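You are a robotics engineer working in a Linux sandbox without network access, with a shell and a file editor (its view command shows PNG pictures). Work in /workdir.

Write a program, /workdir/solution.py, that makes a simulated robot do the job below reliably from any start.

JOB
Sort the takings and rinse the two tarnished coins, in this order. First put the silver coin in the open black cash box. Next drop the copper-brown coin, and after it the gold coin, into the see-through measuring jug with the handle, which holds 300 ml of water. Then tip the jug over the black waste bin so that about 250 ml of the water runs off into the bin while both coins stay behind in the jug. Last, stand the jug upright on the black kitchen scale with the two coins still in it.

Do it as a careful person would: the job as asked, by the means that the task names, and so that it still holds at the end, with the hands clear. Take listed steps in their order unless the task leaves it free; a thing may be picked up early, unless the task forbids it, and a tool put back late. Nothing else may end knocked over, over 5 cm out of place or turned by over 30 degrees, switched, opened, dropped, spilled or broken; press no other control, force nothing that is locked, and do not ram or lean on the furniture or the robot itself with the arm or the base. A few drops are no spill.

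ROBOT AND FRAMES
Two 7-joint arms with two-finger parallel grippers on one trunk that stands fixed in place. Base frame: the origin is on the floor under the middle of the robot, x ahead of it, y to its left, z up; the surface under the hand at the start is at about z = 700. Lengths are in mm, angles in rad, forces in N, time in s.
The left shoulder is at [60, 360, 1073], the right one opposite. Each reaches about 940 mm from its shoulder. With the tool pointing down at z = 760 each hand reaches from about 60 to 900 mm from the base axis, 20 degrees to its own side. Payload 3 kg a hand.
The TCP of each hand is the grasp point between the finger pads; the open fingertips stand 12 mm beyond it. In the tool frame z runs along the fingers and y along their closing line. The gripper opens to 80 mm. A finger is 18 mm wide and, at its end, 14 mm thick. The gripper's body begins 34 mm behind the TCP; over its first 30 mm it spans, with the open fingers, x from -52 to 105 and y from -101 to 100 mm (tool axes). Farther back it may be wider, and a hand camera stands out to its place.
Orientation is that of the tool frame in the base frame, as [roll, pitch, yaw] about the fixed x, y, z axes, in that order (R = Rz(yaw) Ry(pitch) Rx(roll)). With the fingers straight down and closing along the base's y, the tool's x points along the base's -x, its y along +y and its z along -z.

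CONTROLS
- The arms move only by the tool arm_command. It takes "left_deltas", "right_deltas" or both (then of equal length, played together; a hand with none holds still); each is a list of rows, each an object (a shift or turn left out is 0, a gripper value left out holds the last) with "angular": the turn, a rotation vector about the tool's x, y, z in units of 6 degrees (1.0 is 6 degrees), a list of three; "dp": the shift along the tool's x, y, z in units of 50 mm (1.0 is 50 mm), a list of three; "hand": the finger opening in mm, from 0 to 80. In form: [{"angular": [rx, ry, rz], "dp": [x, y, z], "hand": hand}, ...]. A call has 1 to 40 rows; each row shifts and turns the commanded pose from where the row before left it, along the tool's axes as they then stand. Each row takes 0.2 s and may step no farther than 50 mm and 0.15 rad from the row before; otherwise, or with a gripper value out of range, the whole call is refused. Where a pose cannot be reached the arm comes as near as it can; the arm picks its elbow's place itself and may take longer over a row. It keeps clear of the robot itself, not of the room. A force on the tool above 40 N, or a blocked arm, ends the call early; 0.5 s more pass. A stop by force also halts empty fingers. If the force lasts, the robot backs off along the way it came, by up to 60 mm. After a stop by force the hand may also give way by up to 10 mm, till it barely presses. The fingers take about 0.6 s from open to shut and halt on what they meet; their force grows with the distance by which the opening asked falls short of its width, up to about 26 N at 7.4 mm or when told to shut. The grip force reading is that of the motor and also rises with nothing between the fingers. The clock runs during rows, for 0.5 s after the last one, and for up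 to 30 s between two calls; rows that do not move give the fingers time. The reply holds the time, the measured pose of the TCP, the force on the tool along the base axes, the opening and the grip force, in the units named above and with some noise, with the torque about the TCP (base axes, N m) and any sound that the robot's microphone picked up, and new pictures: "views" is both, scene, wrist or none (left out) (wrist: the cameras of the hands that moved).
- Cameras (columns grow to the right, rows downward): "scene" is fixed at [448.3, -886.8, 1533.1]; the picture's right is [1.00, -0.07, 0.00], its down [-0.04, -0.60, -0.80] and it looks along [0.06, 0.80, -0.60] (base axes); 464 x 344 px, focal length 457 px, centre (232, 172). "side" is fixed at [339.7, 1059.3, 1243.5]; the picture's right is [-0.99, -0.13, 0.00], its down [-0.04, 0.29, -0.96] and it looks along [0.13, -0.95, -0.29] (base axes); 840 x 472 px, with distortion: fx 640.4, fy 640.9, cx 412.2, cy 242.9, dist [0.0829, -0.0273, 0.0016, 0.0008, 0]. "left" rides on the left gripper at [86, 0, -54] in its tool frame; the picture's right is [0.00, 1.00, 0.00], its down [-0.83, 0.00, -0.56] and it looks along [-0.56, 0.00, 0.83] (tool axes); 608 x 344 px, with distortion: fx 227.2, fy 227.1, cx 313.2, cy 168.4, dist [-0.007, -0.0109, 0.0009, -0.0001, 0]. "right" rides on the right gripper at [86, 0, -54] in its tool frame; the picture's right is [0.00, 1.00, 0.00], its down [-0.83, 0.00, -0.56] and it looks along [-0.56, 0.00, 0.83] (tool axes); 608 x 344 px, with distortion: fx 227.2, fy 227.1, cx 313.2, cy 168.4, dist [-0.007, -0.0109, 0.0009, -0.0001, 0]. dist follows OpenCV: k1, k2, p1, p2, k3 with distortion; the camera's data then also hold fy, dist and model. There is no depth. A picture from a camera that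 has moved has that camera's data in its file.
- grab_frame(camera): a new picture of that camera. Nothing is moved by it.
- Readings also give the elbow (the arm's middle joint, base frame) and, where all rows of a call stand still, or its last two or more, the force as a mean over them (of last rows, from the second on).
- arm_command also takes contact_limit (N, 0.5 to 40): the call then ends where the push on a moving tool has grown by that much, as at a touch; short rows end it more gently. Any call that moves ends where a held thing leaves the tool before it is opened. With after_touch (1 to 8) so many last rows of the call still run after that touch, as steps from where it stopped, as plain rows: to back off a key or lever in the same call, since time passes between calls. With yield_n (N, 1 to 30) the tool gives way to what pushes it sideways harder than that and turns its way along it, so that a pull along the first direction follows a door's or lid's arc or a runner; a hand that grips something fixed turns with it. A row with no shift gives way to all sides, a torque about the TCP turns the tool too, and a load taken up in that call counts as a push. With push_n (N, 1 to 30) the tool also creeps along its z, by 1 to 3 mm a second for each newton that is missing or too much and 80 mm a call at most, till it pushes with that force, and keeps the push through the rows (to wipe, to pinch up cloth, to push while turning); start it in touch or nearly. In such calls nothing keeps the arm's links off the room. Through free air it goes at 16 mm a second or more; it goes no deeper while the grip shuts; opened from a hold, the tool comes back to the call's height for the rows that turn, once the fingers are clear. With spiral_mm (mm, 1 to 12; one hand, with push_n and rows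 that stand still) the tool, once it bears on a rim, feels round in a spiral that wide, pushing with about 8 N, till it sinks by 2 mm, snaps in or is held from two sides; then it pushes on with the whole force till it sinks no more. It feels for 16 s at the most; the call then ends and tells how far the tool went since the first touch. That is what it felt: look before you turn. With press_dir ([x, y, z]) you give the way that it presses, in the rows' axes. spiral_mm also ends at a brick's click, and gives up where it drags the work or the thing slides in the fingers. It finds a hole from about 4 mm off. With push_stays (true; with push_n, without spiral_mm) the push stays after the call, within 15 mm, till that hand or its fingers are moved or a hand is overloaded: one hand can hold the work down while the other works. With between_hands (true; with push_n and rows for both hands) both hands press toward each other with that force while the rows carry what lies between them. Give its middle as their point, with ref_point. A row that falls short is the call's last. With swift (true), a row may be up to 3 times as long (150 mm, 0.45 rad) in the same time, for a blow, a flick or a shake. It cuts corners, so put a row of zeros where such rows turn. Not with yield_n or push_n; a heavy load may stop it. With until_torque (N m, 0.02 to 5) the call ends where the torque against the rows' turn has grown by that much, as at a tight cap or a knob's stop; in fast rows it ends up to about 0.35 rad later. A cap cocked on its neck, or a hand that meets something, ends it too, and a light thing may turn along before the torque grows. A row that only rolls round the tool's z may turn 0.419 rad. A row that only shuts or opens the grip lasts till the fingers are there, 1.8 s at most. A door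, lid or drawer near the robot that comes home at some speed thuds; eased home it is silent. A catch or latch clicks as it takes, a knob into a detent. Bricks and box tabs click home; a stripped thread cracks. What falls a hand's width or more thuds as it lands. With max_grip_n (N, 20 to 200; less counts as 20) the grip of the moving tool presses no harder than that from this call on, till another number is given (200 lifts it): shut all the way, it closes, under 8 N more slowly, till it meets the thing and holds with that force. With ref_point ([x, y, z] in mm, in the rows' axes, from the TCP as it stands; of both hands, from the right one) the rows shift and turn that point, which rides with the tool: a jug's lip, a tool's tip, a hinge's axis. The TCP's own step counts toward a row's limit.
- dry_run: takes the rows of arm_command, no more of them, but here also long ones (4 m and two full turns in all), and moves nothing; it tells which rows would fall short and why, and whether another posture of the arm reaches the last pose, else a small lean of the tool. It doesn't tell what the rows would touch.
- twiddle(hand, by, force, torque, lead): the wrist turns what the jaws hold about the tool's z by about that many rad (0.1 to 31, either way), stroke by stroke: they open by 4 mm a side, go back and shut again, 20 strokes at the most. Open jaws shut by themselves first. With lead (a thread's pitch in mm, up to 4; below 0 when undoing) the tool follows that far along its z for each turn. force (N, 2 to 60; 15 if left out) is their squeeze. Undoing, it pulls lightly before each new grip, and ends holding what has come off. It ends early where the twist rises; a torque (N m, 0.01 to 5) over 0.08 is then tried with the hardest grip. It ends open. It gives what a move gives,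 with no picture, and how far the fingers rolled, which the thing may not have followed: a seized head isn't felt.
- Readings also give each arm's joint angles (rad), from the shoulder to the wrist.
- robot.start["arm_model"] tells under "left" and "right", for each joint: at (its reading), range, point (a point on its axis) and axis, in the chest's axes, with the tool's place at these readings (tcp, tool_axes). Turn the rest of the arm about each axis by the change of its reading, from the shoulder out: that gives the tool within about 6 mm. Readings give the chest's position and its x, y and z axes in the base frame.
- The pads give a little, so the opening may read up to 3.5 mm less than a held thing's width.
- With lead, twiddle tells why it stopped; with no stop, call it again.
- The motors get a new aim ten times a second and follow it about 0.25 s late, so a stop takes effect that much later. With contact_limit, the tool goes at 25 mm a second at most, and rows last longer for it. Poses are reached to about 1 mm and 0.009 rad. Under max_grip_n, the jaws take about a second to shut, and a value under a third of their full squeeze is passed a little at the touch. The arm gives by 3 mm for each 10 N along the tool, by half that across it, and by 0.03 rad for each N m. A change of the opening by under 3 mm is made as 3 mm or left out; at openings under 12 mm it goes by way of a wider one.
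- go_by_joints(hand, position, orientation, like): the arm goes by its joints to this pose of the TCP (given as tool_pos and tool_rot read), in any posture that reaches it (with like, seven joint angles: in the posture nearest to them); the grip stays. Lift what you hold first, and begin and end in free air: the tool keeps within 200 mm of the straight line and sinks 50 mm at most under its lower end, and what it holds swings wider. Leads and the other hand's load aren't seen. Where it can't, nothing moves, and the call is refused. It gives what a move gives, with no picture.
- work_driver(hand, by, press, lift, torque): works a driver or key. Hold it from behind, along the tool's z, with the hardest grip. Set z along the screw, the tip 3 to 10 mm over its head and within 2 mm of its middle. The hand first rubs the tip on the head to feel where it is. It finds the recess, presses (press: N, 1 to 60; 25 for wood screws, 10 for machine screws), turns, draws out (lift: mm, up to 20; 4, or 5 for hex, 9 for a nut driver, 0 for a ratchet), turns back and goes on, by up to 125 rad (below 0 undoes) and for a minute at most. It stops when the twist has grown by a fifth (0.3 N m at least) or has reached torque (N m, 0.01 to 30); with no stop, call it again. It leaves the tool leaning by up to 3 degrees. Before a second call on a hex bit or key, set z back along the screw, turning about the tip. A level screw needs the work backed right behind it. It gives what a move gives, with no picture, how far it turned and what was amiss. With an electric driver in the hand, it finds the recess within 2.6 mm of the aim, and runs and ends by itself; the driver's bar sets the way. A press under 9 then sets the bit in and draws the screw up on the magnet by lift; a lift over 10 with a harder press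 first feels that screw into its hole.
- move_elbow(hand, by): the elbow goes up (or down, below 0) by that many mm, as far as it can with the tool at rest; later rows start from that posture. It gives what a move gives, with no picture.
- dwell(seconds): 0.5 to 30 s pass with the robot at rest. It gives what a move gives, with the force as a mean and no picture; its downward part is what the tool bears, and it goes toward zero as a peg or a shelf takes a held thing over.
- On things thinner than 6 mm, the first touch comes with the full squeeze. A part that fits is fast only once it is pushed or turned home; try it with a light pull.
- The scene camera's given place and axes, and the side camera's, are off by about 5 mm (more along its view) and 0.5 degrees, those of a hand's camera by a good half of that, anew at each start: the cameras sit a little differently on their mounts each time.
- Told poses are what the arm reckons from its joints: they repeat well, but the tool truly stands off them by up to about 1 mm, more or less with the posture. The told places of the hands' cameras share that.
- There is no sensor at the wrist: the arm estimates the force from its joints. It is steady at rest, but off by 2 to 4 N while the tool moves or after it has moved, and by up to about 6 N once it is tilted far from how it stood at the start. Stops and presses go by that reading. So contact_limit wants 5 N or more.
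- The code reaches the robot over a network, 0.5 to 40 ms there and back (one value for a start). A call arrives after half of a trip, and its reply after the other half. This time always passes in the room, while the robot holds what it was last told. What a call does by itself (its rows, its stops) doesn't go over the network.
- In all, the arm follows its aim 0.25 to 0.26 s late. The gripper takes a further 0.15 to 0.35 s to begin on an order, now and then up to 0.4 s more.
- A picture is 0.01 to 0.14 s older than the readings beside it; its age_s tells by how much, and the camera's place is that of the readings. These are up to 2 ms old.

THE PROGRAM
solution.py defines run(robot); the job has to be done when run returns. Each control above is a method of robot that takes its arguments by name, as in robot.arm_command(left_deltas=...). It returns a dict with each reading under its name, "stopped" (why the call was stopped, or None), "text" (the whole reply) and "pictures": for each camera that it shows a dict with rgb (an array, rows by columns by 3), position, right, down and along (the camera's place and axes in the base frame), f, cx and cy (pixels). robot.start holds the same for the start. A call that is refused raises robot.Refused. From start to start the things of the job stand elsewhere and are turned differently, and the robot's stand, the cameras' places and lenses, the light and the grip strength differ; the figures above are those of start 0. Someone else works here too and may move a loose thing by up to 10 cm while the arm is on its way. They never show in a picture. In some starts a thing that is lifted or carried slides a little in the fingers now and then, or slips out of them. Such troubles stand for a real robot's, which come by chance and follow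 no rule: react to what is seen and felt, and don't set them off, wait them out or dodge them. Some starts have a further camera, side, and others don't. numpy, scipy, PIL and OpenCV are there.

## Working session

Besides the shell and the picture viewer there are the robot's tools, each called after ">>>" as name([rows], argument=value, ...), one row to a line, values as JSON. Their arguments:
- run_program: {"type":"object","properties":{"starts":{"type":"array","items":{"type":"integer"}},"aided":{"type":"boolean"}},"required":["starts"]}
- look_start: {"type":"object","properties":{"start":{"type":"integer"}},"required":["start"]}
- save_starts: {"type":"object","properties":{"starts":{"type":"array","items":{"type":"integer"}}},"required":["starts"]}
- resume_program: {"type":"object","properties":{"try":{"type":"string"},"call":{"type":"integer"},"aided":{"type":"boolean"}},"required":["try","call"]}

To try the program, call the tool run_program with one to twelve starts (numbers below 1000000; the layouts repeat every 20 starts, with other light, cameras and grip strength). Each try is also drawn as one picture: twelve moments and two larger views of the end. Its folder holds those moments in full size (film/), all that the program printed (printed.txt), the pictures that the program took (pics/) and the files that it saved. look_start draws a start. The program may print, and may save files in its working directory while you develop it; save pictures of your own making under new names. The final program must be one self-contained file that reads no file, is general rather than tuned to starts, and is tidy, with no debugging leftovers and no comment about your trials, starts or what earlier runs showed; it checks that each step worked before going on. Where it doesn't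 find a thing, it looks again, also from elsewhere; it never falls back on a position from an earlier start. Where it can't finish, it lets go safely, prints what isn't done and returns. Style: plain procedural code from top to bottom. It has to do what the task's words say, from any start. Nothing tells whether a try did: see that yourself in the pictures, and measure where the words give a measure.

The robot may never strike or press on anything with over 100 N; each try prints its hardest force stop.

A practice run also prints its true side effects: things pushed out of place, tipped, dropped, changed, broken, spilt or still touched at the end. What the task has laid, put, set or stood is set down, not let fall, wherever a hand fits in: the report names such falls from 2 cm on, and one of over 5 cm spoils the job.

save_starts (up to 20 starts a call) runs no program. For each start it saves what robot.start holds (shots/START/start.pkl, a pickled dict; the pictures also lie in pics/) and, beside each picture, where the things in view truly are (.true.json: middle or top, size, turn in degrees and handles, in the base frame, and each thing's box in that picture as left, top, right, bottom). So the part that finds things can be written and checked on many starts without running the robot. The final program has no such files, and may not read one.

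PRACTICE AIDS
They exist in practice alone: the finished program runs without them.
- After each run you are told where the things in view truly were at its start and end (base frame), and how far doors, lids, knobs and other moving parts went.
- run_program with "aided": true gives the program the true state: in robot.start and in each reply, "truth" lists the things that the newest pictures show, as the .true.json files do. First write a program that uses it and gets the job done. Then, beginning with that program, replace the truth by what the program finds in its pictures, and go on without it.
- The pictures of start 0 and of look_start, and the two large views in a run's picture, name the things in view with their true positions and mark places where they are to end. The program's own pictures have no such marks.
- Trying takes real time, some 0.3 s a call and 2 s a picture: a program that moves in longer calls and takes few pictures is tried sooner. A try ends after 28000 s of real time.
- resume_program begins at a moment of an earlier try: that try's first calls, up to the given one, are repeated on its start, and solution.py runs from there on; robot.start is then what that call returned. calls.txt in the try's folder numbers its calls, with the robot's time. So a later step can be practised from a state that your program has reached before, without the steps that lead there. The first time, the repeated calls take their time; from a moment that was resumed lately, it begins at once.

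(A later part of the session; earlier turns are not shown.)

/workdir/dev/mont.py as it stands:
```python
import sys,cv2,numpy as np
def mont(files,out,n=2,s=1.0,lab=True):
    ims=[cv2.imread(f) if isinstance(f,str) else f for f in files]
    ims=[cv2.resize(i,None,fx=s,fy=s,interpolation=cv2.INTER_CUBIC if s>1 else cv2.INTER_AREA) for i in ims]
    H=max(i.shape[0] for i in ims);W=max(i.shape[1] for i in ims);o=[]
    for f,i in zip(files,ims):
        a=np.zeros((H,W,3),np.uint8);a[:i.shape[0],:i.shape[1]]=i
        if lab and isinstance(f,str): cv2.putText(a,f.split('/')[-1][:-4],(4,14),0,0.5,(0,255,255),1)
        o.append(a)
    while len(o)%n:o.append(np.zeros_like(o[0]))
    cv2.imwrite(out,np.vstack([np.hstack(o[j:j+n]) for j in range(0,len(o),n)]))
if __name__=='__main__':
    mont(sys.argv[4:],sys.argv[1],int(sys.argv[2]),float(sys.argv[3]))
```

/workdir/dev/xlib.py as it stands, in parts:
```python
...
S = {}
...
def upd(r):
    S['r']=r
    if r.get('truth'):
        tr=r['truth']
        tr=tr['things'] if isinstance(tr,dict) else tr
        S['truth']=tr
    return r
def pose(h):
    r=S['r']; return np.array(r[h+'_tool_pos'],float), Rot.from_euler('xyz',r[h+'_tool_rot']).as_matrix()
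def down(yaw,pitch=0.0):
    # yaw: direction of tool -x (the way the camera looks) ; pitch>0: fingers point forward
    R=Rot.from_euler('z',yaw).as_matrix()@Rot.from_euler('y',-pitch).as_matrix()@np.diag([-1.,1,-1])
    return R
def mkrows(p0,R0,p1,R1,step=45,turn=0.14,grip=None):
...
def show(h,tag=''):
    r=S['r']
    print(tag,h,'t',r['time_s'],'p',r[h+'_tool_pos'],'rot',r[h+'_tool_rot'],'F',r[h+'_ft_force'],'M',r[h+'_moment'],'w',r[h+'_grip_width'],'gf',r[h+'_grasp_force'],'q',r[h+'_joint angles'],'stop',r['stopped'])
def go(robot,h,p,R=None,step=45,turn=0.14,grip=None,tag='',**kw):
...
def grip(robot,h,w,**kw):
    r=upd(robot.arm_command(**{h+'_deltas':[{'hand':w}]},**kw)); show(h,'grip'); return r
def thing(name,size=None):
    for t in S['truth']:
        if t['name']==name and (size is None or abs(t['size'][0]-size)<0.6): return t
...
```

View /workdir/v/a.png

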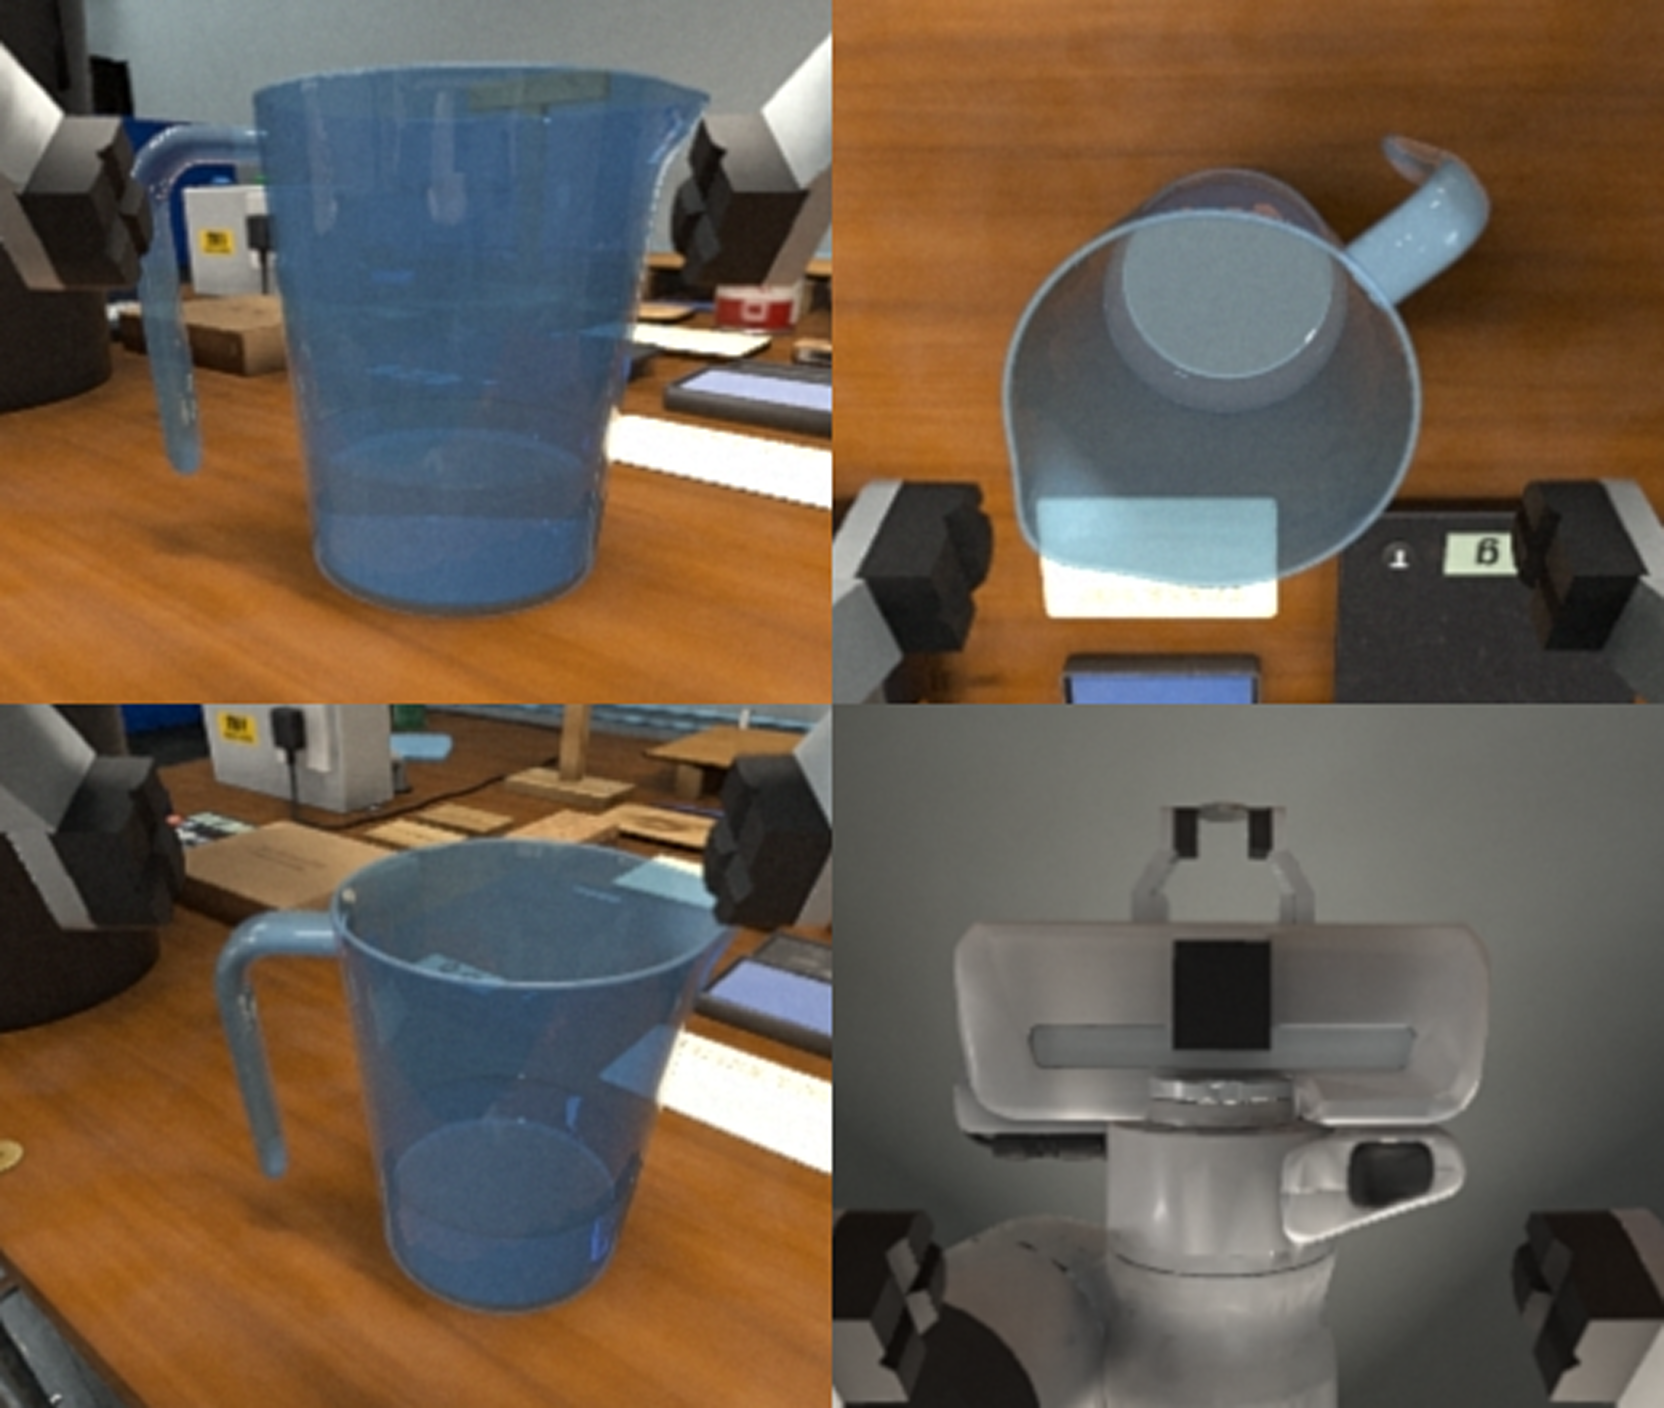

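```bash
cd /workdir; cat > dev/cam.py <<'EOF'
import numpy as np, cv2, json
def load(path):
    c=json.load(open(path+'.json'))
    for k in ('position','right','down','along'): c[k]=np.array(c[k],float)
    c['rgb']=cv2.imread(path+'.png')[:,:,::-1].copy()
    return c
def proj(c,P):
    d=np.asarray(P,float)-c['position']
    z=d@c['along']; x=d@c['right']/z; y=d@c['down']/z
    if 'dist' in c:
        k1,k2,p1,p2,k3=c['dist']; r2=x*x+y*y; k=1+k1*r2+k2*r2*r2+k3*r2**3
        x,y=x*k+2*p1*x*y+p2*(r2+2*x*x), y*k+p1*(r2+2*y*y)+2*p2*x*y
    return np.stack([c['cx']+c['f']*x,c['cy']+c.get('fy',c['f'])*y],-1)
def ray(c,uv):
    K=np.array([[c['f'],0,c['cx']],[0,c.get('fy',c['f']),c['cy']],[0,0,1]])
    n=cv2.undistortPoints(np.array(uv,float).reshape(-1,1,2),K,np.array(c.get('dist',[0]*5),float)).reshape(-1,2)
    return n[:,:1]*c['right']+n[:,1:]*c['down']+c['along']
def onplane(c,uv,p0,n):
    d=ray(c,uv); t=((np.array(p0)-c['position'])@n)/(d@n); return c['position']+d*t[:,None]
EOF
python3 -c "
import sys;sys.path.insert(0,'dev')
from cam import *
np.set_printoptions(precision=1,suppress=True)
P='runs/002_start0/pics/'
a=np.radians(130);u=np.array([np.cos(a),np.sin(a),0]);n=np.array([-u[1],u[0],0]);A=np.array([529.1,-60.9,700])
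def f(c,pts,conv):
    uv=[conv(*p) for p in pts];Q=onplane(c,uv,A,n)-A
    for p,q in zip(pts,Q):print(p,round(q@u,1),round(q[2],1))
c=load(P+'005_right')
f(c,[(254,95),(708,95),(700,108),(660,170),(640,280),(598,560),(316,560),(260,130),(262,163),(180,125),(200,165),(135,180),(175,200),(143,290),(180,290),(165,440),(200,440),(185,473),(310,470),(606,470)],lambda x,y:(439-((x+.5)/3.2-.5),319-((y+.5)/3.2-.5)))
c=load(P+'003_right');print()
f(c,[(333,912),(338,952),(250,918),(216,985),(250,985),(262,955),(232,1080),(268,1080),(274,1178),(333,900)],lambda x,y:(449-((x+.5)/3.2-.5),299-((y-704+.5)/3.2-.5)))
c=load(P+'002_right');print()
cv=lambda x,y:(180+((x-832+.5)/3.2-.5),80+((y+.5)/3.2-.5))
for z,pts in ((832,[(1350,247),(1400,300),(1430,178),(1475,240),(1488,200),(1470,168)]),(845,[(1003,400),(1420,400),(1220,208),(1220,587),(1035,548)]),(704,[(1122,280),(1333,280),(1225,378)]),(745,[(1104,295),(1346,295),(1225,412)])):
    Q=onplane(c,[cv(*p) for p in pts],[0,0,z],np.array([0,0,1.]))-A
    print(z,np.c_[Q@u,Q@n,Q[:,:2]])
c=load(P+'021_left');print(c['position'])
print(onplane(c,[(335,156),(355,184),(291,134),(332,134),(222,175),(238,160),(252,172),(238,188),(288,196),(277,207),(347,207),(311,107),(277,250)],[0,-99,0],np.array([0,1.,0]))-[450,-99,1149.4])
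c=load(P+'023_left')
print(onplane(c,[(229,150),(395,150),(229,205),(386,225),(276,210),(345,258),(276,258),(293,113),(330,113),(284,147),(339,147)],[0,-100,0],np.array([0,1.,0]))-[450,-100,1150.6])
"

```

```text
(254, 95) 56.9 143.1
(708, 95) -72.6 143.0
(700, 108) -70.8 139.7
(660, 170) -61.3 123.2
(640, 280) -59.1 91.8
(598, 560) -55.4 -5.7
(316, 560) 46.0 -5.7
(260, 130) 55.9 134.1
(262, 163) 55.9 125.3
(180, 125) 79.0 135.5
(200, 165) 74.2 124.8
(135, 180) 94.0 120.8
(175, 200) 82.7 115.2
(143, 290) 95.8 88.9
(180, 290) 84.2 88.9
(165, 440) 94.9 39.6
(200, 440) 83.0 39.6
(185, 473) 89.5 27.7
(310, 470) 46.4 28.9
(606, 470) -54.8 28.8

(333, 912) 56.0 136.1
(338, 952) 55.5 122.7
(250, 918) 82.3 134.2
(216, 985) 97.3 110.8
(250, 985) 85.9 110.8
(262, 955) 80.3 121.6
(232, 1080) 98.6 72.0
(268, 1080) 85.4 72.0
(274, 1178) 89.9 22.9
(333, 900) 55.6 140.0

832 [[ 57.   12.5 -46.2  35.6]
 [ 58.3  -8.7 -30.8  50.3]
 [ 85.2  13.7 -65.2  56.4]
 [ 84.5  -8.1 -48.2  69.9]
 [ 93.7  -1.2 -59.3  72.5]
 [ 94.9   9.  -67.9  66.9]]
845 [[-42.   43.3  -6.2 -60. ]
 [ 45.9 -30.5  -6.2  54.7]
 [ 38.9  45.2 -59.7   0.7]
 [-36.7 -41.7  55.5  -1.3]
 [-69.5   3.7  41.8 -55.6]]
704 [[-42.1  33.2   1.6 -53.6]
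 [ 32.8 -29.7   1.7  44.2]
 [-37.9 -35.   51.1  -6.6]]
745 [[-37.9  37.4  -4.3 -53. ]
 [ 37.6 -26.   -4.2  45.5]
 [-34.6 -34.2  48.4  -4.5]]
[ 449.5  189.6 1221.5]
[[  27.9   -0.    45.6]
 [  53.2   -0.    81.2]
 [ -28.3   -0.    17.4]
 [  24.2   -0.    17.3]
 [-115.7   -0.    69.8]
 [ -95.6   -0.    50.7]
 [ -77.6   -0.    66. ]
 [ -95.1   -0.    86.3]
 [ -31.7   -0.    96.4]
 [ -45.6   -0.   110.2]
 [  42.9   -0.   110.2]
 [  -2.7   -0.   -17.6]
 [ -45.2   -0.   163.9]]
[[-107.5   -0.    36.5]
 [ 105.2   -0.    36.2]
 [-106.4   -0.   106.5]
 [  92.6   -0.   131.5]
 [ -46.7   -0.   112.8]
 [  40.5   -0.   172.8]
 [ -46.3   -0.   172.8]
 [ -25.8   -0.   -11.4]
 [  21.8   -0.   -11.5]
 [ -37.1   -0.    32.6]
 [  33.3   -0.    32.5]]
```

```bash
cd /workdir/dev; cat > e2.py <<'EOF'
def jug():
    t=thing('measuring jug'); a=np.radians(t['yaw']); u=np.array([np.cos(a),np.sin(a),0])
    return np.array([t['centre'][0],t['centre'][1],700.])-14.2*u,u,a
def rep(robot,tag):
    upd(robot.grab_frame(camera='scene')); print('   TRUTH',tag,thing('measuring jug'))
def run(robot):
    upd(robot.start); h='left'; Z=np.array([0,0,1.])
    for name,r,z,pitch in (('top r72',72,130,0),('corner',90,124,0),('corner45',90,125,0.78),('bar horiz',94,90,1.35),('deep horiz',74,130,1.5)):
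        A,u,a=jug()
        R=down(a-np.pi,pitch); p=A+u*r+Z*z
        print('==',name)
        go(robot,h,p-R[:,2]*80+Z*(60 if pitch==0 else 0),R,grip=50)
        go(robot,h,p,R,step=20,views='wrist')
        grip(robot,h,0)
        go(robot,h,p+Z*40,R,step=8,views='wrist'); rep(robot,'lifted')
        upd(robot.dwell(seconds=5)); show(h,'dwell'); rep(robot,'5s')
        go(robot,h,p,R,step=5); rep(robot,'down')
        grip(robot,h,50); go(robot,h,p-R[:,2]*80,R,step=20); rep(robot,'left')
EOF
cat xlib.py e2.py > ../solution.py
```

```text
(no output)
```

>>> run_program(starts=[0], aided=true)

```text
start 0: the program crashed; ended at 13 s after 7 calls; force stops 0; side effects: water jug is still touched; picture: runs/003_start0/film.png
truly, at the start (base frame, mm): coin middle [390.0, -129.0, 701.0], turned -98.0 degrees; cash box middle [773.0, -312.0, 726.0], turned -177.0 degrees; coin middle [405.0, -250.0, 701.0], turned -90.0 degrees; measuring jug middle [520.0, -50.0, 772.0], turned 130.0 degrees; coin middle [405.0, 150.0, 701.0], turned -90.0 degrees; waste bin middle [510.0, 350.0, 835.0], turned -90.0 degrees; kitchen scale pan top [778.0, 80.0, 718.0], turned -90.0 degrees
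truly, at the end (base frame, mm): coin middle [390.0, -129.0, 701.0], turned -98.0 degrees; cash box middle [773.0, -312.0, 726.0], turned -177.0 degrees; coin middle [405.0, -250.0, 701.0], turned -90.0 degrees; measuring jug middle [506.0, -34.0, 797.0], turned 130.0 degrees; coin middle [405.0, 150.0, 701.0], turned -90.0 degrees; waste bin middle [510.0, 350.0, 835.0], turned -90.0 degrees; kitchen scale pan top [778.0, 80.0, 718.0], turned -90.0 degrees; kitchen scale tare button middle [674.0, 25.0, 719.0], slid to -0.0 (shut 0.0, open 2.0); plywood card middle [690.0, -100.0, 701.0], turned -90.0 degrees; kitchen scale middle [760.0, 80.0, 709.0], turned -90.0 degrees; cash box key middle [768.0, -207.0, 732.0], turned to 0.0 degrees (shut 0.0, open 90.0); ink pad middle [825.0, -100.0, 708.0], turned -90.0 degrees; mailer lid middle [712.0, 300.0, 732.0], turned to -0.0 degrees (shut 0.0, open 125.0); mailer box middle [720.0, 300.0, 716.0], turned -90.0 degrees
truly, parts that move: kitchen scale tare button slides from 0 (shut) to 2 (open) mm: -0 at the start, -0 to -0 on the way, -0 at the end; cash box key turns from 0 (shut) to 90 (open) degrees: 0 at the start, 0 to 0 on the way, 0 at the end; mailer lid turns from 0 (shut) to 125 (open) degrees: -0 at the start, -0 to -0 on the way, -0 at the end
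== top r72
 left t 2.0 p [482.7, -6.3, 969.7] rot [3.138, -0.005, 2.265] F [1.2, 0.0, 2.4] M [0.02, 0.01, 0.09] w 50.0 gf 0.0 q [0.419, 0.166, 0.302, 2.143, -0.07, 0.845, -0.112] stop None
 left t 3.9 p [482.7, -5.9, 829.5] rot [-3.136, -0.002, 2.271] F [0.9, -1.1, 2.4] M [0.0, 0.07, 0.12] w 50.0 gf 0.1 q [0.457, 0.442, 0.244, 2.18, -0.192, 0.541, -0.028] stop None
grip left t 5.7 p [482.8, -5.8, 829.6] rot [-3.14, 0.003, 2.271] F [0.8, 0.4, 2.4] M [0.04, -0.06, 0.14] w 22.0 gf 26.2 q [0.461, 0.44, 0.241, 2.185, -0.197, 0.534, -0.021] stop None
 left t 7.4 p [482.7, -5.7, 868.8] rot [-3.14, -0.002, 2.271] F [0.1, 0.3, -5.8] M [0.07, 0.06, 0.01] w 22.0 gf 25.5 q [0.442, 0.354, 0.269, 2.187, -0.157, 0.62, -0.049] stop None
   TRUTH lifted {'name': 'measuring jug', 'centre': [507.0, -35.0, 796.0], 'size': [173.0, 120.0, 145.0], 'yaw': 130.0, 'tilt': 17, 'foot_top_z': [701.0, 891.0], 'handles': [[458.0, 22.0, 826.0]]}
dwell left t 12.9 p [482.5, -5.8, 869.9] rot [-3.14, -0.002, 2.271] F [0.7, 0.9, -5.2] M [0.04, 0.1, -0.01] w 22.0 gf 25.8 q [0.44, 0.351, 0.269, 2.189, -0.155, 0.621, -0.049] stop None
   TRUTH 5s {'name': 'measuring jug', 'centre': [506.0, -34.0, 797.0], 'size': [173.0, 120.0, 145.0], 'yaw': 130.0, 'tilt': 17, 'foot_top_z': [702.0, 892.0], 'handles': [[458.0, 23.0, 827.0]]}
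Traceback (most recent call last):
  File "solution.py", line 72, in run
    go(robot,h,p,R,step=5); rep(robot,'down')
    ~~^^^^^^^^^^^^^^^^^^^^
  File "solution.py", line 33, in go
    p0,R0=pose(h); p=np.array(p,float)
          ~~~~^^^
  File "solution.py", line 14, in pose
    r=S['r']; return np.array(r[h+'_tool_pos'],float), Rot.from_euler('xyz',r[h+'_tool_rot']).as_matrix()
                              ~^^^^^^^^^^^^^^^
KeyError: 'left_tool_pos'
```

```bash
cd /workdir/dev; python3 - <<'EOF'
s=open('xlib.py').read()
s=s.replace("    S['r']=r\n","    S['r']={**S.get('r',{}),**r}\n")
s+='''
Z=np.array([0,0,1.])
def jug():
    t=thing('measuring jug'); a=np.radians(t['yaw']); u=np.array([np.cos(a),np.sin(a),0])
    return np.array([t['centre'][0],t['centre'][1],t['foot_top_z'][0]])-14.2*u,u,a
def rep(robot,tag):
    upd(robot.grab_frame(camera='scene')); t=thing('measuring jug'); print('   TRUTH',tag,t and (t['centre'],t['yaw'],t['tilt'],t['foot_top_z']))
def wide(u,lean,side):
    c=u*np.cos(lean)-Z*np.sin(lean); tz=-u*np.sin(lean)-Z*np.cos(lean)
    y=side*c; return np.c_[np.cross(y,tz),y,tz]
'''
open('xlib.py','w').write(s)
EOF
cat > e2.py <<'EOF'
def run(robot):
    upd(robot.start); h='left'
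    for lean,z in ((0,116),(15,114),(25,114)):
        A,u,a=jug()
        R=wide(u,np.radians(lean),1); p=A+u*78+Z*z
        print('==',lean,R[:,0])
        go(robot,h,p-R[:,2]*80,R,grip=76)
        go(robot,h,p,R,step=20,views='wrist')
        grip(robot,h,0); rep(robot,'gripped')
        go(robot,h,p+Z*60,R,step=8,views='wrist'); rep(robot,'lifted')
        upd(robot.dwell(seconds=15)); show(h,'dwell'); rep(robot,'15s')
        go(robot,h,p,R,step=5); rep(robot,'down')
        grip(robot,h,76); go(robot,h,p-R[:,2]*80,R,step=20); rep(robot,'left')
EOF
cat xlib.py e2.py > ../solution.py
```

```text
(no output)
```

>>> run_program(starts=[0], aided=true)

```text
start 0: the program ran to its end; ended at 85 s after 39 calls; force stops 0; side effects: none; picture: runs/004_start0/film.png
truly, at the start (base frame, mm): coin middle [390.0, -129.0, 701.0], turned -98.0 degrees; cash box middle [773.0, -312.0, 726.0], turned -177.0 degrees; coin middle [405.0, -250.0, 701.0], turned -90.0 degrees; measuring jug middle [520.0, -50.0, 772.0], turned 130.0 degrees; coin middle [405.0, 150.0, 701.0], turned -90.0 degrees; waste bin middle [510.0, 350.0, 835.0], turned -90.0 degrees; kitchen scale pan top [778.0, 80.0, 718.0], turned -90.0 degrees
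truly, at the end (base frame, mm): coin middle [390.0, -129.0, 701.0], turned -98.0 degrees; cash box middle [773.0, -312.0, 726.0], turned -177.0 degrees; coin middle [405.0, -250.0, 701.0], turned -90.0 degrees; measuring jug middle [524.0, -53.0, 772.0], turned 132.0 degrees; coin middle [405.0, 150.0, 701.0], turned -90.0 degrees; waste bin middle [510.0, 350.0, 835.0], turned -90.0 degrees; kitchen scale pan top [778.0, 80.0, 718.0], turned -90.0 degrees; kitchen scale tare button middle [674.0, 25.0, 719.0], slid to -0.0 (shut 0.0, open 2.0); plywood card middle [690.0, -100.0, 701.0], turned -90.0 degrees; kitchen scale middle [760.0, 80.0, 709.0], turned -90.0 degrees; mailer lid middle [712.0, 300.0, 732.0], turned to -0.0 degrees (shut 0.0, open 125.0); ink pad middle [825.0, -100.0, 708.0], turned -90.0 degrees; mailer box middle [720.0, 300.0, 716.0], turned -90.0 degrees
truly, parts that move: kitchen scale tare button slides from 0 (shut) to 2 (open) mm: -0 at the start, -0 to -0 on the way, -0 at the end; cash box key turns from 0 (shut) to 90 (open) degrees: 0 at the start, 0 to 0 on the way, 0 at the end; mailer lid turns from 0 (shut) to 125 (open) degrees: -0 at the start, -0 to -0 on the way, -0 at the end; cupboard door turns from 0 (shut) to 110 (open) degrees: 0 at the start, 0 to 0 on the way, 0 at the end
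78.7, -0.7, 814.4] rot [-2.881, 0.0, -2.443] F [1.7, -0.3, -2.8] M [0.21, 0.23, -0.07] w 51.9 gf 25.3 q [0.55, 0.436, 0.138, 2.363, -0.063, 0.091, 1.428] stop None
   TRUTH down ([520.0, -50.0, 773.0], 130.0, 1, [699.0, 847.0])
grip left t 54.5 p [478.8, -0.8, 814.6] rot [-2.881, 0.0, -2.443] F [1.0, -1.0, 1.0] M [0.04, 0.02, 0.0] w 75.8 gf 0.1 q [0.552, 0.436, 0.138, 2.363, -0.063, 0.091, 1.428] stop None
 left t 55.8 p [464.0, 16.1, 890.5] rot [-2.881, 0.0, -2.443] F [0.6, -1.7, -0.7] M [-0.02, -0.01, -0.02] w 75.8 gf 0.1 q [0.469, 0.19, 0.227, 2.464, 0.023, 0.236, 1.365] stop None
   TRUTH left ([521.0, -50.0, 772.0], 130.0, 0, [700.0, 845.0])
== 25 [-0.76604444 -0.64278761  0.        ]
 left t 56.7 p [459.1, 24.2, 887.1] rot [-2.703, -0.003, -2.445] F [1.8, -1.7, -0.1] M [0.08, 0.06, -0.03] w 75.8 gf 0.0 q [0.25, 0.211, 0.471, 2.58, 0.241, -0.059, 1.145] stop None
 left t 58.2 p [479.7, -0.2, 814.2] rot [-2.704, 0.002, -2.438] F [0.8, -0.2, 0.5] M [-0.02, -0.04, 0.08] w 75.8 gf 0.0 q [0.464, 0.478, 0.269, 2.431, 0.229, -0.19, 1.145] stop None
grip left t 60.6 p [479.8, -0.3, 813.1] rot [-2.716, 0.004, -2.438] F [2.0, -1.2, -2.0] M [0.29, 0.35, 0.09] w 53.4 gf 24.8 q [0.485, 0.475, 0.25, 2.426, 0.236, -0.173, 1.145] stop None
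   TRUTH gripped ([524.0, -53.0, 777.0], 131.0, 8, [693.0, 860.0])
 left t 63.5 p [479.8, -0.6, 875.0] rot [-2.695, -0.004, -2.447] F [2.3, -1.3, -5.0] M [0.31, 0.38, 0.03] w 53.0 gf 23.5 q [0.408, 0.302, 0.325, 2.473, 0.241, -0.061, 1.15] stop None
   TRUTH lifted ([525.0, -55.0, 840.0], 131.0, 9, [754.0, 926.0])
dwell left t 79.0 p [479.9, -0.5, 875.1] rot [-2.695, -0.004, -2.447] F [2.4, -1.3, -5.1] M [0.31, 0.38, 0.02] w 53.0 gf 24.2 q [0.408, 0.302, 0.325, 2.473, 0.241, -0.061, 1.15] stop None
   TRUTH 15s ([525.0, -55.0, 840.0], 131.0, 9, [754.0, 926.0])
 left t 82.3 p [480.6, -1.2, 812.9] rot [-2.705, -0.004, -2.438] F [2.2, -0.8, -4.8] M [0.33, 0.23, -0.1] w 53.0 gf 23.6 q [0.454, 0.483, 0.281, 2.424, 0.248, -0.187, 1.126] stop None
   TRUTH down ([526.0, -55.0, 778.0], 131.0, 9, [692.0, 863.0])
grip left t 83.4 p [480.6, -2.1, 813.5] rot [-2.704, -0.003, -2.438] F [3.4, -1.1, 2.7] M [-0.14, 0.12, -0.06] w 76.4 gf 0.7 q [0.457, 0.483, 0.279, 2.423, 0.248, -0.185, 1.127] stop None
 left t 85.0 p [457.9, 24.8, 886.2] rot [-2.709, 0.005, -2.445] F [1.5, -1.4, -0.4] M [0.06, -0.03, -0.02] w 76.2 gf 0.2 q [0.269, 0.208, 0.433, 2.585, 0.131, -0.059, 1.239] stop None
   TRUTH left ([524.0, -53.0, 772.0], 132.0, 0, [700.0, 845.0])
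```

```bash
cd /workdir; cut -c1-150 runs/004_start0/printed.txt | head -24;  P=runs/004_start0/pics; python3 dev/mont.py v/a.png 3 1.0 $(ls $P/*_left.png | tail -6)
```

```text
== 0 [-0.76604444 -0.64278761  0.        ]
 left t 2.4 p [478.8, -1.2, 895.9] rot [-3.141, 0.002, -2.444] F [0.8, 0.5, 2.0] M [-0.11, -0.03, -0.01] w 76.0 gf 0.0 q [0.494, 0.279, 0.216, 2.208, 
 left t 3.7 p [479.0, -0.9, 816.3] rot [-3.14, 0.0, -2.442] F [0.8, -0.9, 3.1] M [0.05, -0.12, 0.01] w 76.0 gf 0.1 q [0.525, 0.454, 0.175, 2.201, -0.1
grip left t 5.5 p [479.2, -1.1, 815.7] rot [3.138, 0.0, -2.442] F [1.4, -1.7, 3.3] M [0.06, -0.04, -0.03] w 48.5 gf 26.0 q [0.527, 0.456, 0.173, 2.196
   TRUTH gripped ([519.0, -49.0, 773.0], 130.0, 0, [700.0, 845.0])
 left t 7.6 p [478.7, -0.2, 875.6] rot [-3.14, 0.0, -2.444] F [1.3, 0.5, -5.9] M [0.04, 0.23, 0.05] w 48.1 gf 25.5 q [0.503, 0.318, 0.204, 2.217, -0.1
   TRUTH lifted ([518.0, -48.0, 831.0], 130.0, 1, [757.0, 905.0])
dwell left t 23.2 p [478.7, -0.3, 875.4] rot [-3.138, 0.0, -2.444] F [1.3, 0.5, -5.9] M [0.06, 0.25, 0.03] w 48.1 gf 25.1 q [0.504, 0.318, 0.204, 2.21
   TRUTH 15s ([518.0, -48.0, 831.0], 130.0, 1, [756.0, 905.0])
 left t 26.1 p [479.6, -1.9, 817.4] rot [-3.128, 0.0, -2.442] F [0.4, 0.0, 1.8] M [0.06, 0.01, -0.03] w 48.1 gf 24.8 q [0.531, 0.45, 0.169, 2.208, -0.
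   TRUTH down ([519.0, -49.0, 773.0], 130.0, 1, [700.0, 846.0])
grip left t 27.2 p [479.7, -2.0, 815.4] rot [-3.14, 0.0, -2.444] F [0.5, -0.8, 2.1] M [-0.06, -0.02, 0.0] w 76.2 gf 0.0 q [0.534, 0.457, 0.168, 2.197,
 left t 28.8 p [479.4, -0.8, 896.8] rot [-3.14, 0.0, -2.444] F [0.7, -0.7, 0.7] M [0.07, 0.14, -0.06] w 76.2 gf 0.0 q [0.506, 0.276, 0.204, 2.208, -0.
   TRUTH left ([519.0, -49.0, 772.0], 130.0, 0, [700.0, 845.0])
== 15 [-0.76604444 -0.64278761  0.        ]
 left t 29.8 p [464.8, 15.2, 890.8] rot [-2.885, 0.0, -2.444] F [1.8, -0.9, -0.2] M [-0.1, 0.06, 0.07] w 76.2 gf 0.0 q [0.452, 0.194, 0.243, 2.459, 0.
 left t 31.1 p [477.4, -0.2, 814.0] rot [-2.885, 0.0, -2.444] F [1.7, 0.1, 1.7] M [-0.12, 0.12, 0.02] w 76.2 gf 0.1 q [0.545, 0.435, 0.143, 2.365, -0.
grip left t 32.7 p [477.8, 0.2, 814.4] rot [-2.887, -0.005, -2.443] F [1.8, -0.2, 1.7] M [-0.08, 0.08, -0.08] w 51.9 gf 25.6 q [0.532, 0.435, 0.154, 2
   TRUTH gripped ([519.0, -49.0, 773.0], 130.0, 1, [699.0, 846.0])
 left t 34.9 p [477.1, 0.8, 873.7] rot [-2.871, 0.005, -2.443] F [0.8, -1.4, -6.1] M [0.3, 0.19, 0.01] w 51.9 gf 25.1 q [0.499, 0.276, 0.197, 2.403, -
   TRUTH lifted ([519.0, -48.0, 833.0], 130.0, 2, [757.0, 908.0])
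dwell left t 50.4 p [477.2, 0.6, 873.6] rot [-2.871, 0.005, -2.443] F [1.0, -1.5, -5.9] M [0.34, 0.17, 0.03] w 51.9 gf 25.5 q [0.497, 0.278, 0.197, 2.
   TRUTH 15s ([519.0, -48.0, 833.0], 130.0, 2, [757.0, 908.0])
 left t 53.3 p [478.7, -0.7, 814.4] rot [-2.881, 0.0, -2.443] F [1.7, -0.3, -2.8] M [0.21, 0.23, -0.07] w 51.9 gf 25.3 q [0.55, 0.436, 0.138, 2.363, -
```

View /workdir/v/a.png

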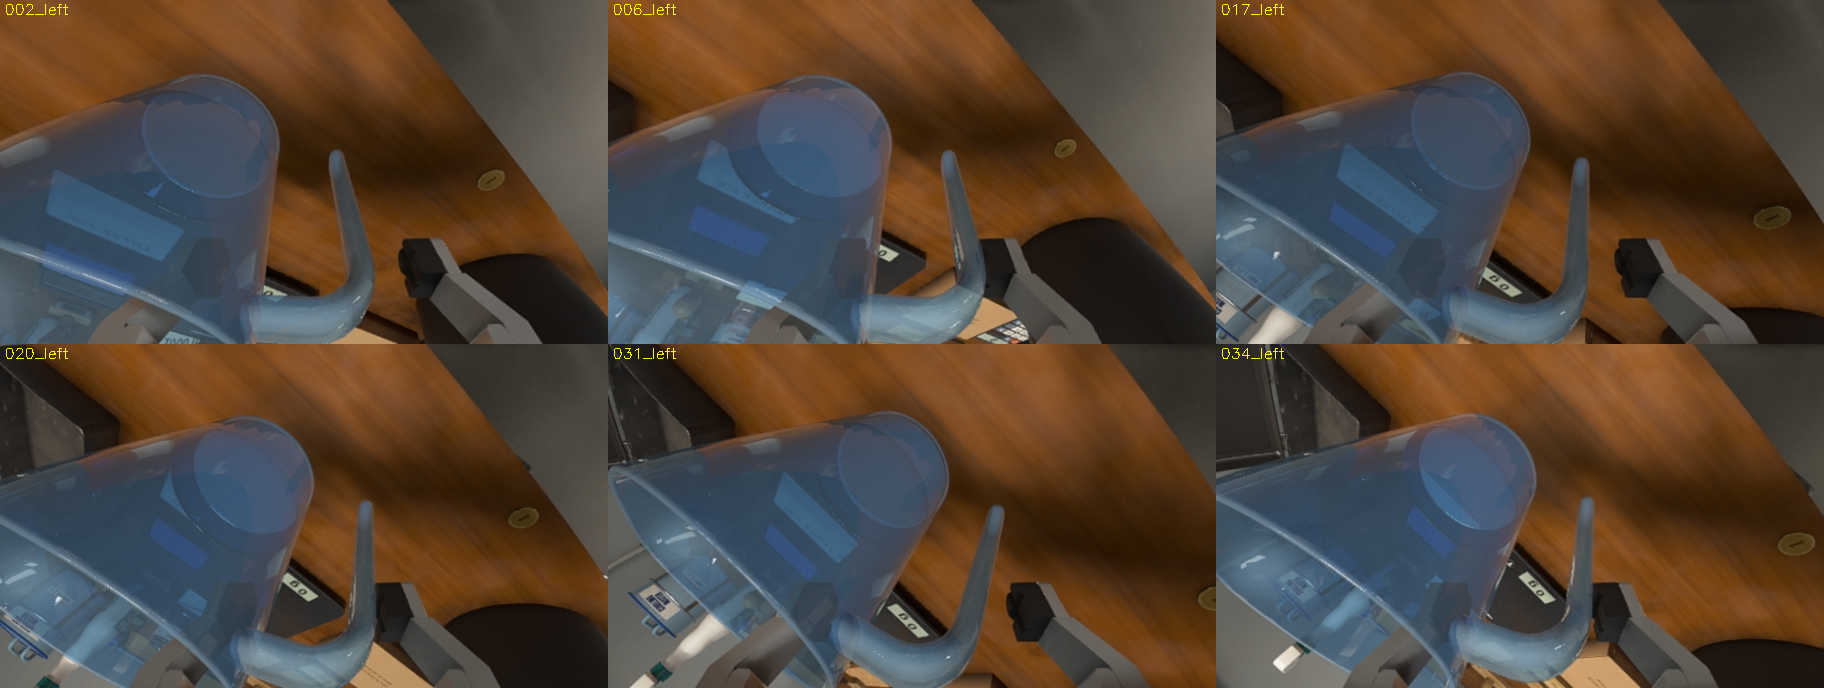

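```bash
cd /workdir/dev; cat > kin.py <<'EOF'
import numpy as np
from scipy.spatial.transform import Rotation as Rot
def arm_of(start,hand):
    m=start['arm_model'][hand]; C=np.array(start['chest axes'],float).T; o=np.array(start['chest position'],float)
    ax=np.array(m['axis'])@C.T; ax/=np.linalg.norm(ax,axis=1)[:,None]
    rng=np.array(m['range'])
    return dict(at=np.array(m['at']),lo=rng[:,0],hi=rng[:,1],point=np.array(m['point'])@C.T+o,axis=ax,tcp=C@m['tcp']+o,R=Rot.from_matrix(C@np.array(m['tool_axes']).T).as_matrix())
def fk(arm,q):
    n=len(q); R=np.tile(np.eye(3),(n,1,1)); t=np.zeros((n,3)); P=np.zeros((n,7,3)); A=np.zeros((n,7,3))
    for j in range(7):
        P[:,j]=R@arm['point'][j]+t; A[:,j]=R@arm['axis'][j]
        R=R@Rot.from_rotvec(np.outer(q[:,j]-arm['at'][j],arm['axis'][j])).as_matrix()
        t=P[:,j]-R@arm['point'][j]
    return R@arm['tcp']+t,R@arm['R'],P,A
def ik(arm,p,R,q,iters=40):
    q=q.copy(); mid=(arm['lo']+arm['hi'])/2; half=(arm['hi']-arm['lo'])/2
    for it in range(iters):
        p1,R1,P,A=fk(arm,q)
        e=np.c_[(p-p1)/300,Rot.from_matrix(R@R1.transpose(0,2,1)).as_rotvec()]
        J=np.concatenate([np.cross(A,p1[:,None]-P)/300,A],2).transpose(0,2,1)
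        Ji=J.transpose(0,2,1)@np.linalg.inv(J@J.transpose(0,2,1)+1e-3*np.eye(6))
        x=(q-mid)/half
        g=-(0.5*x**7); g[:,2]-=0.25*q[:,2]
        if it>=iters-4: g*=0
        dq=(Ji@(e-(J@g[...,None])[...,0])[...,None])[...,0]+g
        dq*=np.minimum(1,0.4/np.maximum(np.abs(dq).max(1),1e-9))[:,None]
        q=np.clip(q+dq,arm['lo'],arm['hi'])
    p1,R1,P,A=fk(arm,q)
    err=np.linalg.norm(p-p1,axis=1)+300*Rot.from_matrix(R@R1.transpose(0,2,1)).magnitude()
    return q,err,np.minimum(q-arm['lo'],arm['hi']-q).min(1)
EOF
cat > t1.py <<'EOF'
import pickle,time
from kin import *
from xlib import wide,Z
np.set_printoptions(precision=2,suppress=True,linewidth=200)
s=pickle.load(open('../shots/0/start.pkl','rb')); arm=arm_of(s,'left')
print(fk(arm,np.array([[0.552, 0.436, 0.138, 2.363, -0.063, 0.091, 1.428]]))[0])
for B in ([510,350],[560,300],[820,311],[891,382]):
  for side in (1,-1):
    az=np.radians(np.arange(0,360,30)); n=len(az); res=[]
    q=np.tile(arm['at'],(n,1))
    q[:,6]=((np.pi-az+side*np.pi/2)+0.785+np.pi)%(2*np.pi)-np.pi-0.785
    for th in (0,20,40,55,70,82):
        P=[];RR=[]
        for a in az:
            u=np.array([np.cos(a),np.sin(a),0]); T=Rot.from_rotvec(np.cross(u,Z)*np.radians(th)).as_matrix()
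            lip=np.array([*B,np.interp(th,[0,55,82],[1150,1080,1030])])
            P.append(lip+T@(u*150-Z*30)); RR.append(T@wide(u,np.radians(12),side))
        if th==0:
            best=None
            for q7 in (-3,-1.5,0,1.5):
                q0=np.tile(arm['at'],(n,1));q0[:,6]=q7
                r=ik(arm,np.array(P),np.array(RR),q0)
                if best is None: best=list(r)
                else:
                    k=(r[2]-r[1])>(best[2]-best[1])
                    for b,x in zip(best,r): b[k]=x[k]
            q,err,mg=best
        else: q,err,mg=ik(arm,np.array(P),np.array(RR),q)
        res.append(np.where(err<2,mg,-1))
    print(B,side,np.min(res,0))
print(np.degrees(az))
EOF
time python3 t1.py
```

```text
[[478.68  -1.39 814.59]]
[510, 350] 1 [ 0.07  0.46  0.55  0.79  0.56  0.32  0.24  0.18  0.22 -1.    0.1   0.13]
[510, 350] -1 [ 0.06  0.03 -1.    0.12  0.55  0.32  0.23  0.34  0.58  0.77  0.53  0.46]
[560, 300] 1 [ 0.4   0.61  0.74  0.96  0.63  0.4   0.35  0.05 -1.   -1.    0.1   0.06]
[560, 300] -1 [ 0.04 -1.   -1.    0.2   0.63  0.4   0.35  0.49  0.77  0.88  0.66  0.64]
[820, 311] 1 [-1. -1. -1. -1. -1. -1. -1. -1. -1. -1. -1. -1.]
[820, 311] -1 [-1. -1. -1. -1. -1. -1. -1. -1. -1. -1. -1. -1.]
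[891, 382] 1 [-1. -1. -1. -1. -1. -1. -1. -1. -1. -1. -1. -1.]
[891, 382] -1 [-1. -1. -1. -1. -1. -1. -1. -1. -1. -1. -1. -1.]
[  0.  30.  60.  90. 120. 150. 180. 210. 240. 270. 300. 330.]
real	0m1.843s
user	0m1.846s
sys	0m0.069s
```

```bash
cd /workdir/dev; cat > t1.py <<'EOF'
import pickle,time
from kin import *
from xlib import wide,Z
np.set_printoptions(precision=2,suppress=True,linewidth=200)
s=pickle.load(open('../shots/0/start.pkl','rb')); arm=arm_of(s,'left')
def best_ik(P,RR):
    best=None;n=len(P)
    for q7 in (-3,-1.5,0,1.5):
        q0=np.tile(arm['at'],(n,1));q0[:,6]=q7
        r=ik(arm,np.array(P),np.array(RR),q0)
        if best is None: best=list(r)
        else:
            k=(r[2]-r[1])>(best[2]-best[1])
            for b,x in zip(best,r): b[k]=x[k]
    return best
for B in ([856,417],[891,382]):
 for lean in (0,14):
  for d in (0,45):
   for side in (1,-1):
    az=np.radians(np.arange(-90,91,22.5)); n=len(az); res=[]
    for th in (45,55,70,82):
        P=[];RR=[]
        for a in az:
            u=np.array([np.cos(a),np.sin(a),0]); T=Rot.from_rotvec(np.cross(u,Z)*np.radians(th)).as_matrix()
            lip=np.array([B[0]-d,B[1],np.interp(th,[45,55,75],[1082,1060,1011])])
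            P.append(lip+T@(u*150-Z*30)); RR.append(T@wide(u,np.radians(lean),side))
        q,err,mg=best_ik(P,RR) if th==45 else ik(arm,np.array(P),np.array(RR),q)
        res.append(np.where(err<2,q[:,3],-1))
    print(B,lean,d,side,np.min(res,0),np.argmin(res,0))
print(np.degrees(az))
for Sc in ([819,-69],[854,-34],[890,1],[890,-69]):
  for lean in (0,8,14):
    u=np.array([60-Sc[0],360-Sc[1],0.]);u/=np.linalg.norm(u)
    P=[np.array([*Sc,718+114+h])+u*(78+d) for d in (0,12,25) for h in (0,30)]
    q,err,mg=best_ik(P,[wide(u,np.radians(lean),1)]*6)
    print(Sc,lean,err,q[:,3])
EOF
time python3 t1.py
```

```text
[856, 417] 0 0 1 [-1. -1. -1. -1. -1. -1. -1. -1. -1.] [0 0 0 0 0 0 0 0 0]
[856, 417] 0 0 -1 [-1. -1. -1. -1. -1. -1. -1. -1. -1.] [0 0 0 0 0 0 0 0 0]
[856, 417] 0 45 1 [ 0.79  0.94  0.98 -1.   -1.    0.99  0.99  0.96  0.86] [0 0 0 3 3 0 0 0 0]
[856, 417] 0 45 -1 [ 0.78  0.93  0.98  0.99  0.99  1.   -1.    0.95  0.85] [0 0 0 0 0 0 0 0 0]
[856, 417] 14 0 1 [-1. -1. -1. -1. -1. -1. -1. -1. -1.] [0 0 0 0 0 0 0 0 0]
[856, 417] 14 0 -1 [-1. -1. -1. -1. -1. -1. -1. -1. -1.] [0 0 0 0 0 0 0 0 0]
[856, 417] 14 45 1 [ 0.64  0.47 -1.   -1.   -1.   -1.   -1.   -1.    0.6 ] [0 0 0 0 0 0 0 0 0]
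[856, 417] 14 45 -1 [ 0.63  0.47 -1.   -1.   -1.   -1.   -1.   -1.    0.6 ] [0 0 0 0 0 0 0 0 0]
[891, 382] 0 0 1 [-1. -1. -1. -1. -1. -1. -1. -1. -1.] [0 0 0 0 0 0 0 0 0]
[891, 382] 0 0 -1 [-1. -1. -1. -1. -1. -1. -1. -1. -1.] [0 0 0 0 0 0 0 0 0]
[891, 382] 0 45 1 [-1. -1. -1. -1. -1. -1. -1. -1. -1.] [0 0 0 0 0 0 0 0 0]
[891, 382] 0 45 -1 [-1. -1. -1. -1. -1. -1. -1. -1. -1.] [0 0 0 0 0 0 0 0 0]
[891, 382] 14 0 1 [-1. -1. -1. -1. -1. -1. -1. -1. -1.] [0 0 0 0 0 0 0 0 0]
[891, 382] 14 0 -1 [-1. -1. -1. -1. -1. -1. -1. -1. -1.] [0 0 0 0 0 0 0 0 0]
[891, 382] 14 45 1 [-1. -1. -1. -1. -1. -1. -1. -1. -1.] [0 0 0 0 0 0 0 0 0]
[891, 382] 14 45 -1 [-1. -1. -1. -1. -1. -1. -1. -1. -1.] [0 0 0 0 0 0 0 0 0]
[-90.  -67.5 -45.  -22.5   0.   22.5  45.   67.5  90. ]
[819, -69] 0 [0. 0. 0. 0. 0. 0.] [0.85 0.86 1.   1.   1.12 1.13]
[819, -69] 8 [0. 0. 0. 0. 0. 0.] [1.14 1.15 1.23 1.24 1.32 1.33]
[819, -69] 14 [0. 0. 0. 0. 0. 0.] [1.28 1.29 1.36 1.37 1.44 1.45]
[854, -34] 0 [1.78 0.88 0.   0.   0.   0.  ] [0.47 0.47 0.81 0.82 0.98 0.99]
[854, -34] 8 [0. 0. 0. 0. 0. 0.] [1.   1.02 1.12 1.13 1.22 1.23]
[854, -34] 14 [0. 0. 0. 0. 0. 0.] [1.17 1.19 1.26 1.27 1.35 1.36]
[890, 1] 0 [20.24 19.59 11.46  7.44  0.    0.  ] [0.4  0.39 0.27 0.54 0.71 0.73]
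[890, 1] 8 [0. 0. 0. 0. 0. 0.] [0.76 0.78 0.93 0.95 1.07 1.08]
[890, 1] 14 [0. 0. 0. 0. 0. 0.] [1.01 1.03 1.12 1.14 1.22 1.24]
[890, -69] 0 [51.39 51.29 38.87 38.54 25.91 24.75] [0.38 0.34 0.41 0.36 0.36 0.39]
[890, -69] 8 [23.26 21.86 12.54 10.08  0.    0.  ] [0.4  0.4  0.4  0.37 0.64 0.68]
[890, -69] 14 [4.6  2.26 0.   0.   0.   0.  ] [0.44 0.48 0.77 0.8  0.95 0.97]
real	0m2.162s
user	0m2.276s
sys	0m0.068s
```

```bash
cd /workdir/dev; cat >> xlib.py <<'EOF'
def azv(deg):
    a=np.radians(deg); return np.array([np.cos(a),np.sin(a),0])
def pourpose(lipxy,u,th,lean,side,lipz=None):
    T=Rot.from_rotvec(np.cross(u,Z)*np.radians(th)).as_matrix()
    lip=np.array([lipxy[0],lipxy[1],lipz or np.interp(th,[0,45,55,75],[1145,1085,1063,1015])])
    return lip+T@(u*150-Z*30),T@wide(u,np.radians(lean),side)
def path(robot,h,poses,step=45,turn=0.14,tag='',**kw):
    p0,R0=pose(h); rows=[]
    for p,R in poses:
        rows+=mkrows(p0,R0,p,R,step,turn); p0,R0=p,R
    for i in range(0,len(rows),40):
        k=dict(kw)
        if i+40<len(rows): k.pop('views',None)
        r=upd(robot.arm_command(**{h+'_deltas':rows[i:i+40]},**k))
        if r['stopped']: break
    show(h,tag); return r
EOF
cat > e3.py <<'EOF'
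def run(robot):
    upd(robot.start); h='left'; lean=0; side=1
    B=np.array(thing('waste bin')['centre']); Sc=np.array(thing('kitchen scale pan')['top'])
    A,u,a=jug()
    R=wide(u,np.radians(lean),side); p=A+u*78+Z*115
    go(robot,h,p+Z*80,R,grip=76); go(robot,h,p,R,step=20); grip(robot,h,0); go(robot,h,p+Z*100,R,step=15)
    us=azv(130); Rs=wide(us,np.radians(lean),side); ps=Sc+us*78+Z*115
    def weigh(tag):
        go(robot,h,ps+Z*100,Rs,step=30); go(robot,h,ps+Z*8,Rs,step=20); go(robot,h,ps+Z*1,Rs,step=3)
        grip(robot,h,76); upd(robot.dwell(seconds=2)); go(robot,h,ps+Z*1,Rs,views='wrist',tag='WEIGH '+tag); rep(robot,tag)
        grip(robot,h,0); go(robot,h,ps+Z*100,Rs,step=15)
    weigh('full')
    up=azv(90)
    for ths in ((50,53,56,58,60,62,64),(66,68,70),(72,75,),(78,),(81,),(84,)):
        go(robot,h,[600,130,1115],wide(up,0,side),step=30)
        path(robot,h,[pourpose(B,up,t,lean,side) for t in (0,15,30,45)],step=30,turn=0.06)
        for t in ths:
            go(robot,h,*pourpose(B,up,t,lean,side),turn=0.02,tag=f'th{t}',views='both' if t in (50,64,70) else 'wrist')
            if t==64: upd(robot.grab_frame(camera='side'))
        upd(robot.dwell(seconds=5)); show(h,'held'); rep(robot,f'th{t}'); upd(robot.grab_frame(camera=h))
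        path(robot,h,[pourpose(B,up,t,lean,side) for t in (45,30,15,0)],step=30,turn=0.06)
        go(robot,h,[600,130,1115],wide(up,0,side),step=30)
        weigh(str(t))
EOF
cat xlib.py e3.py > ../solution.py
```

```text
(no output)
```

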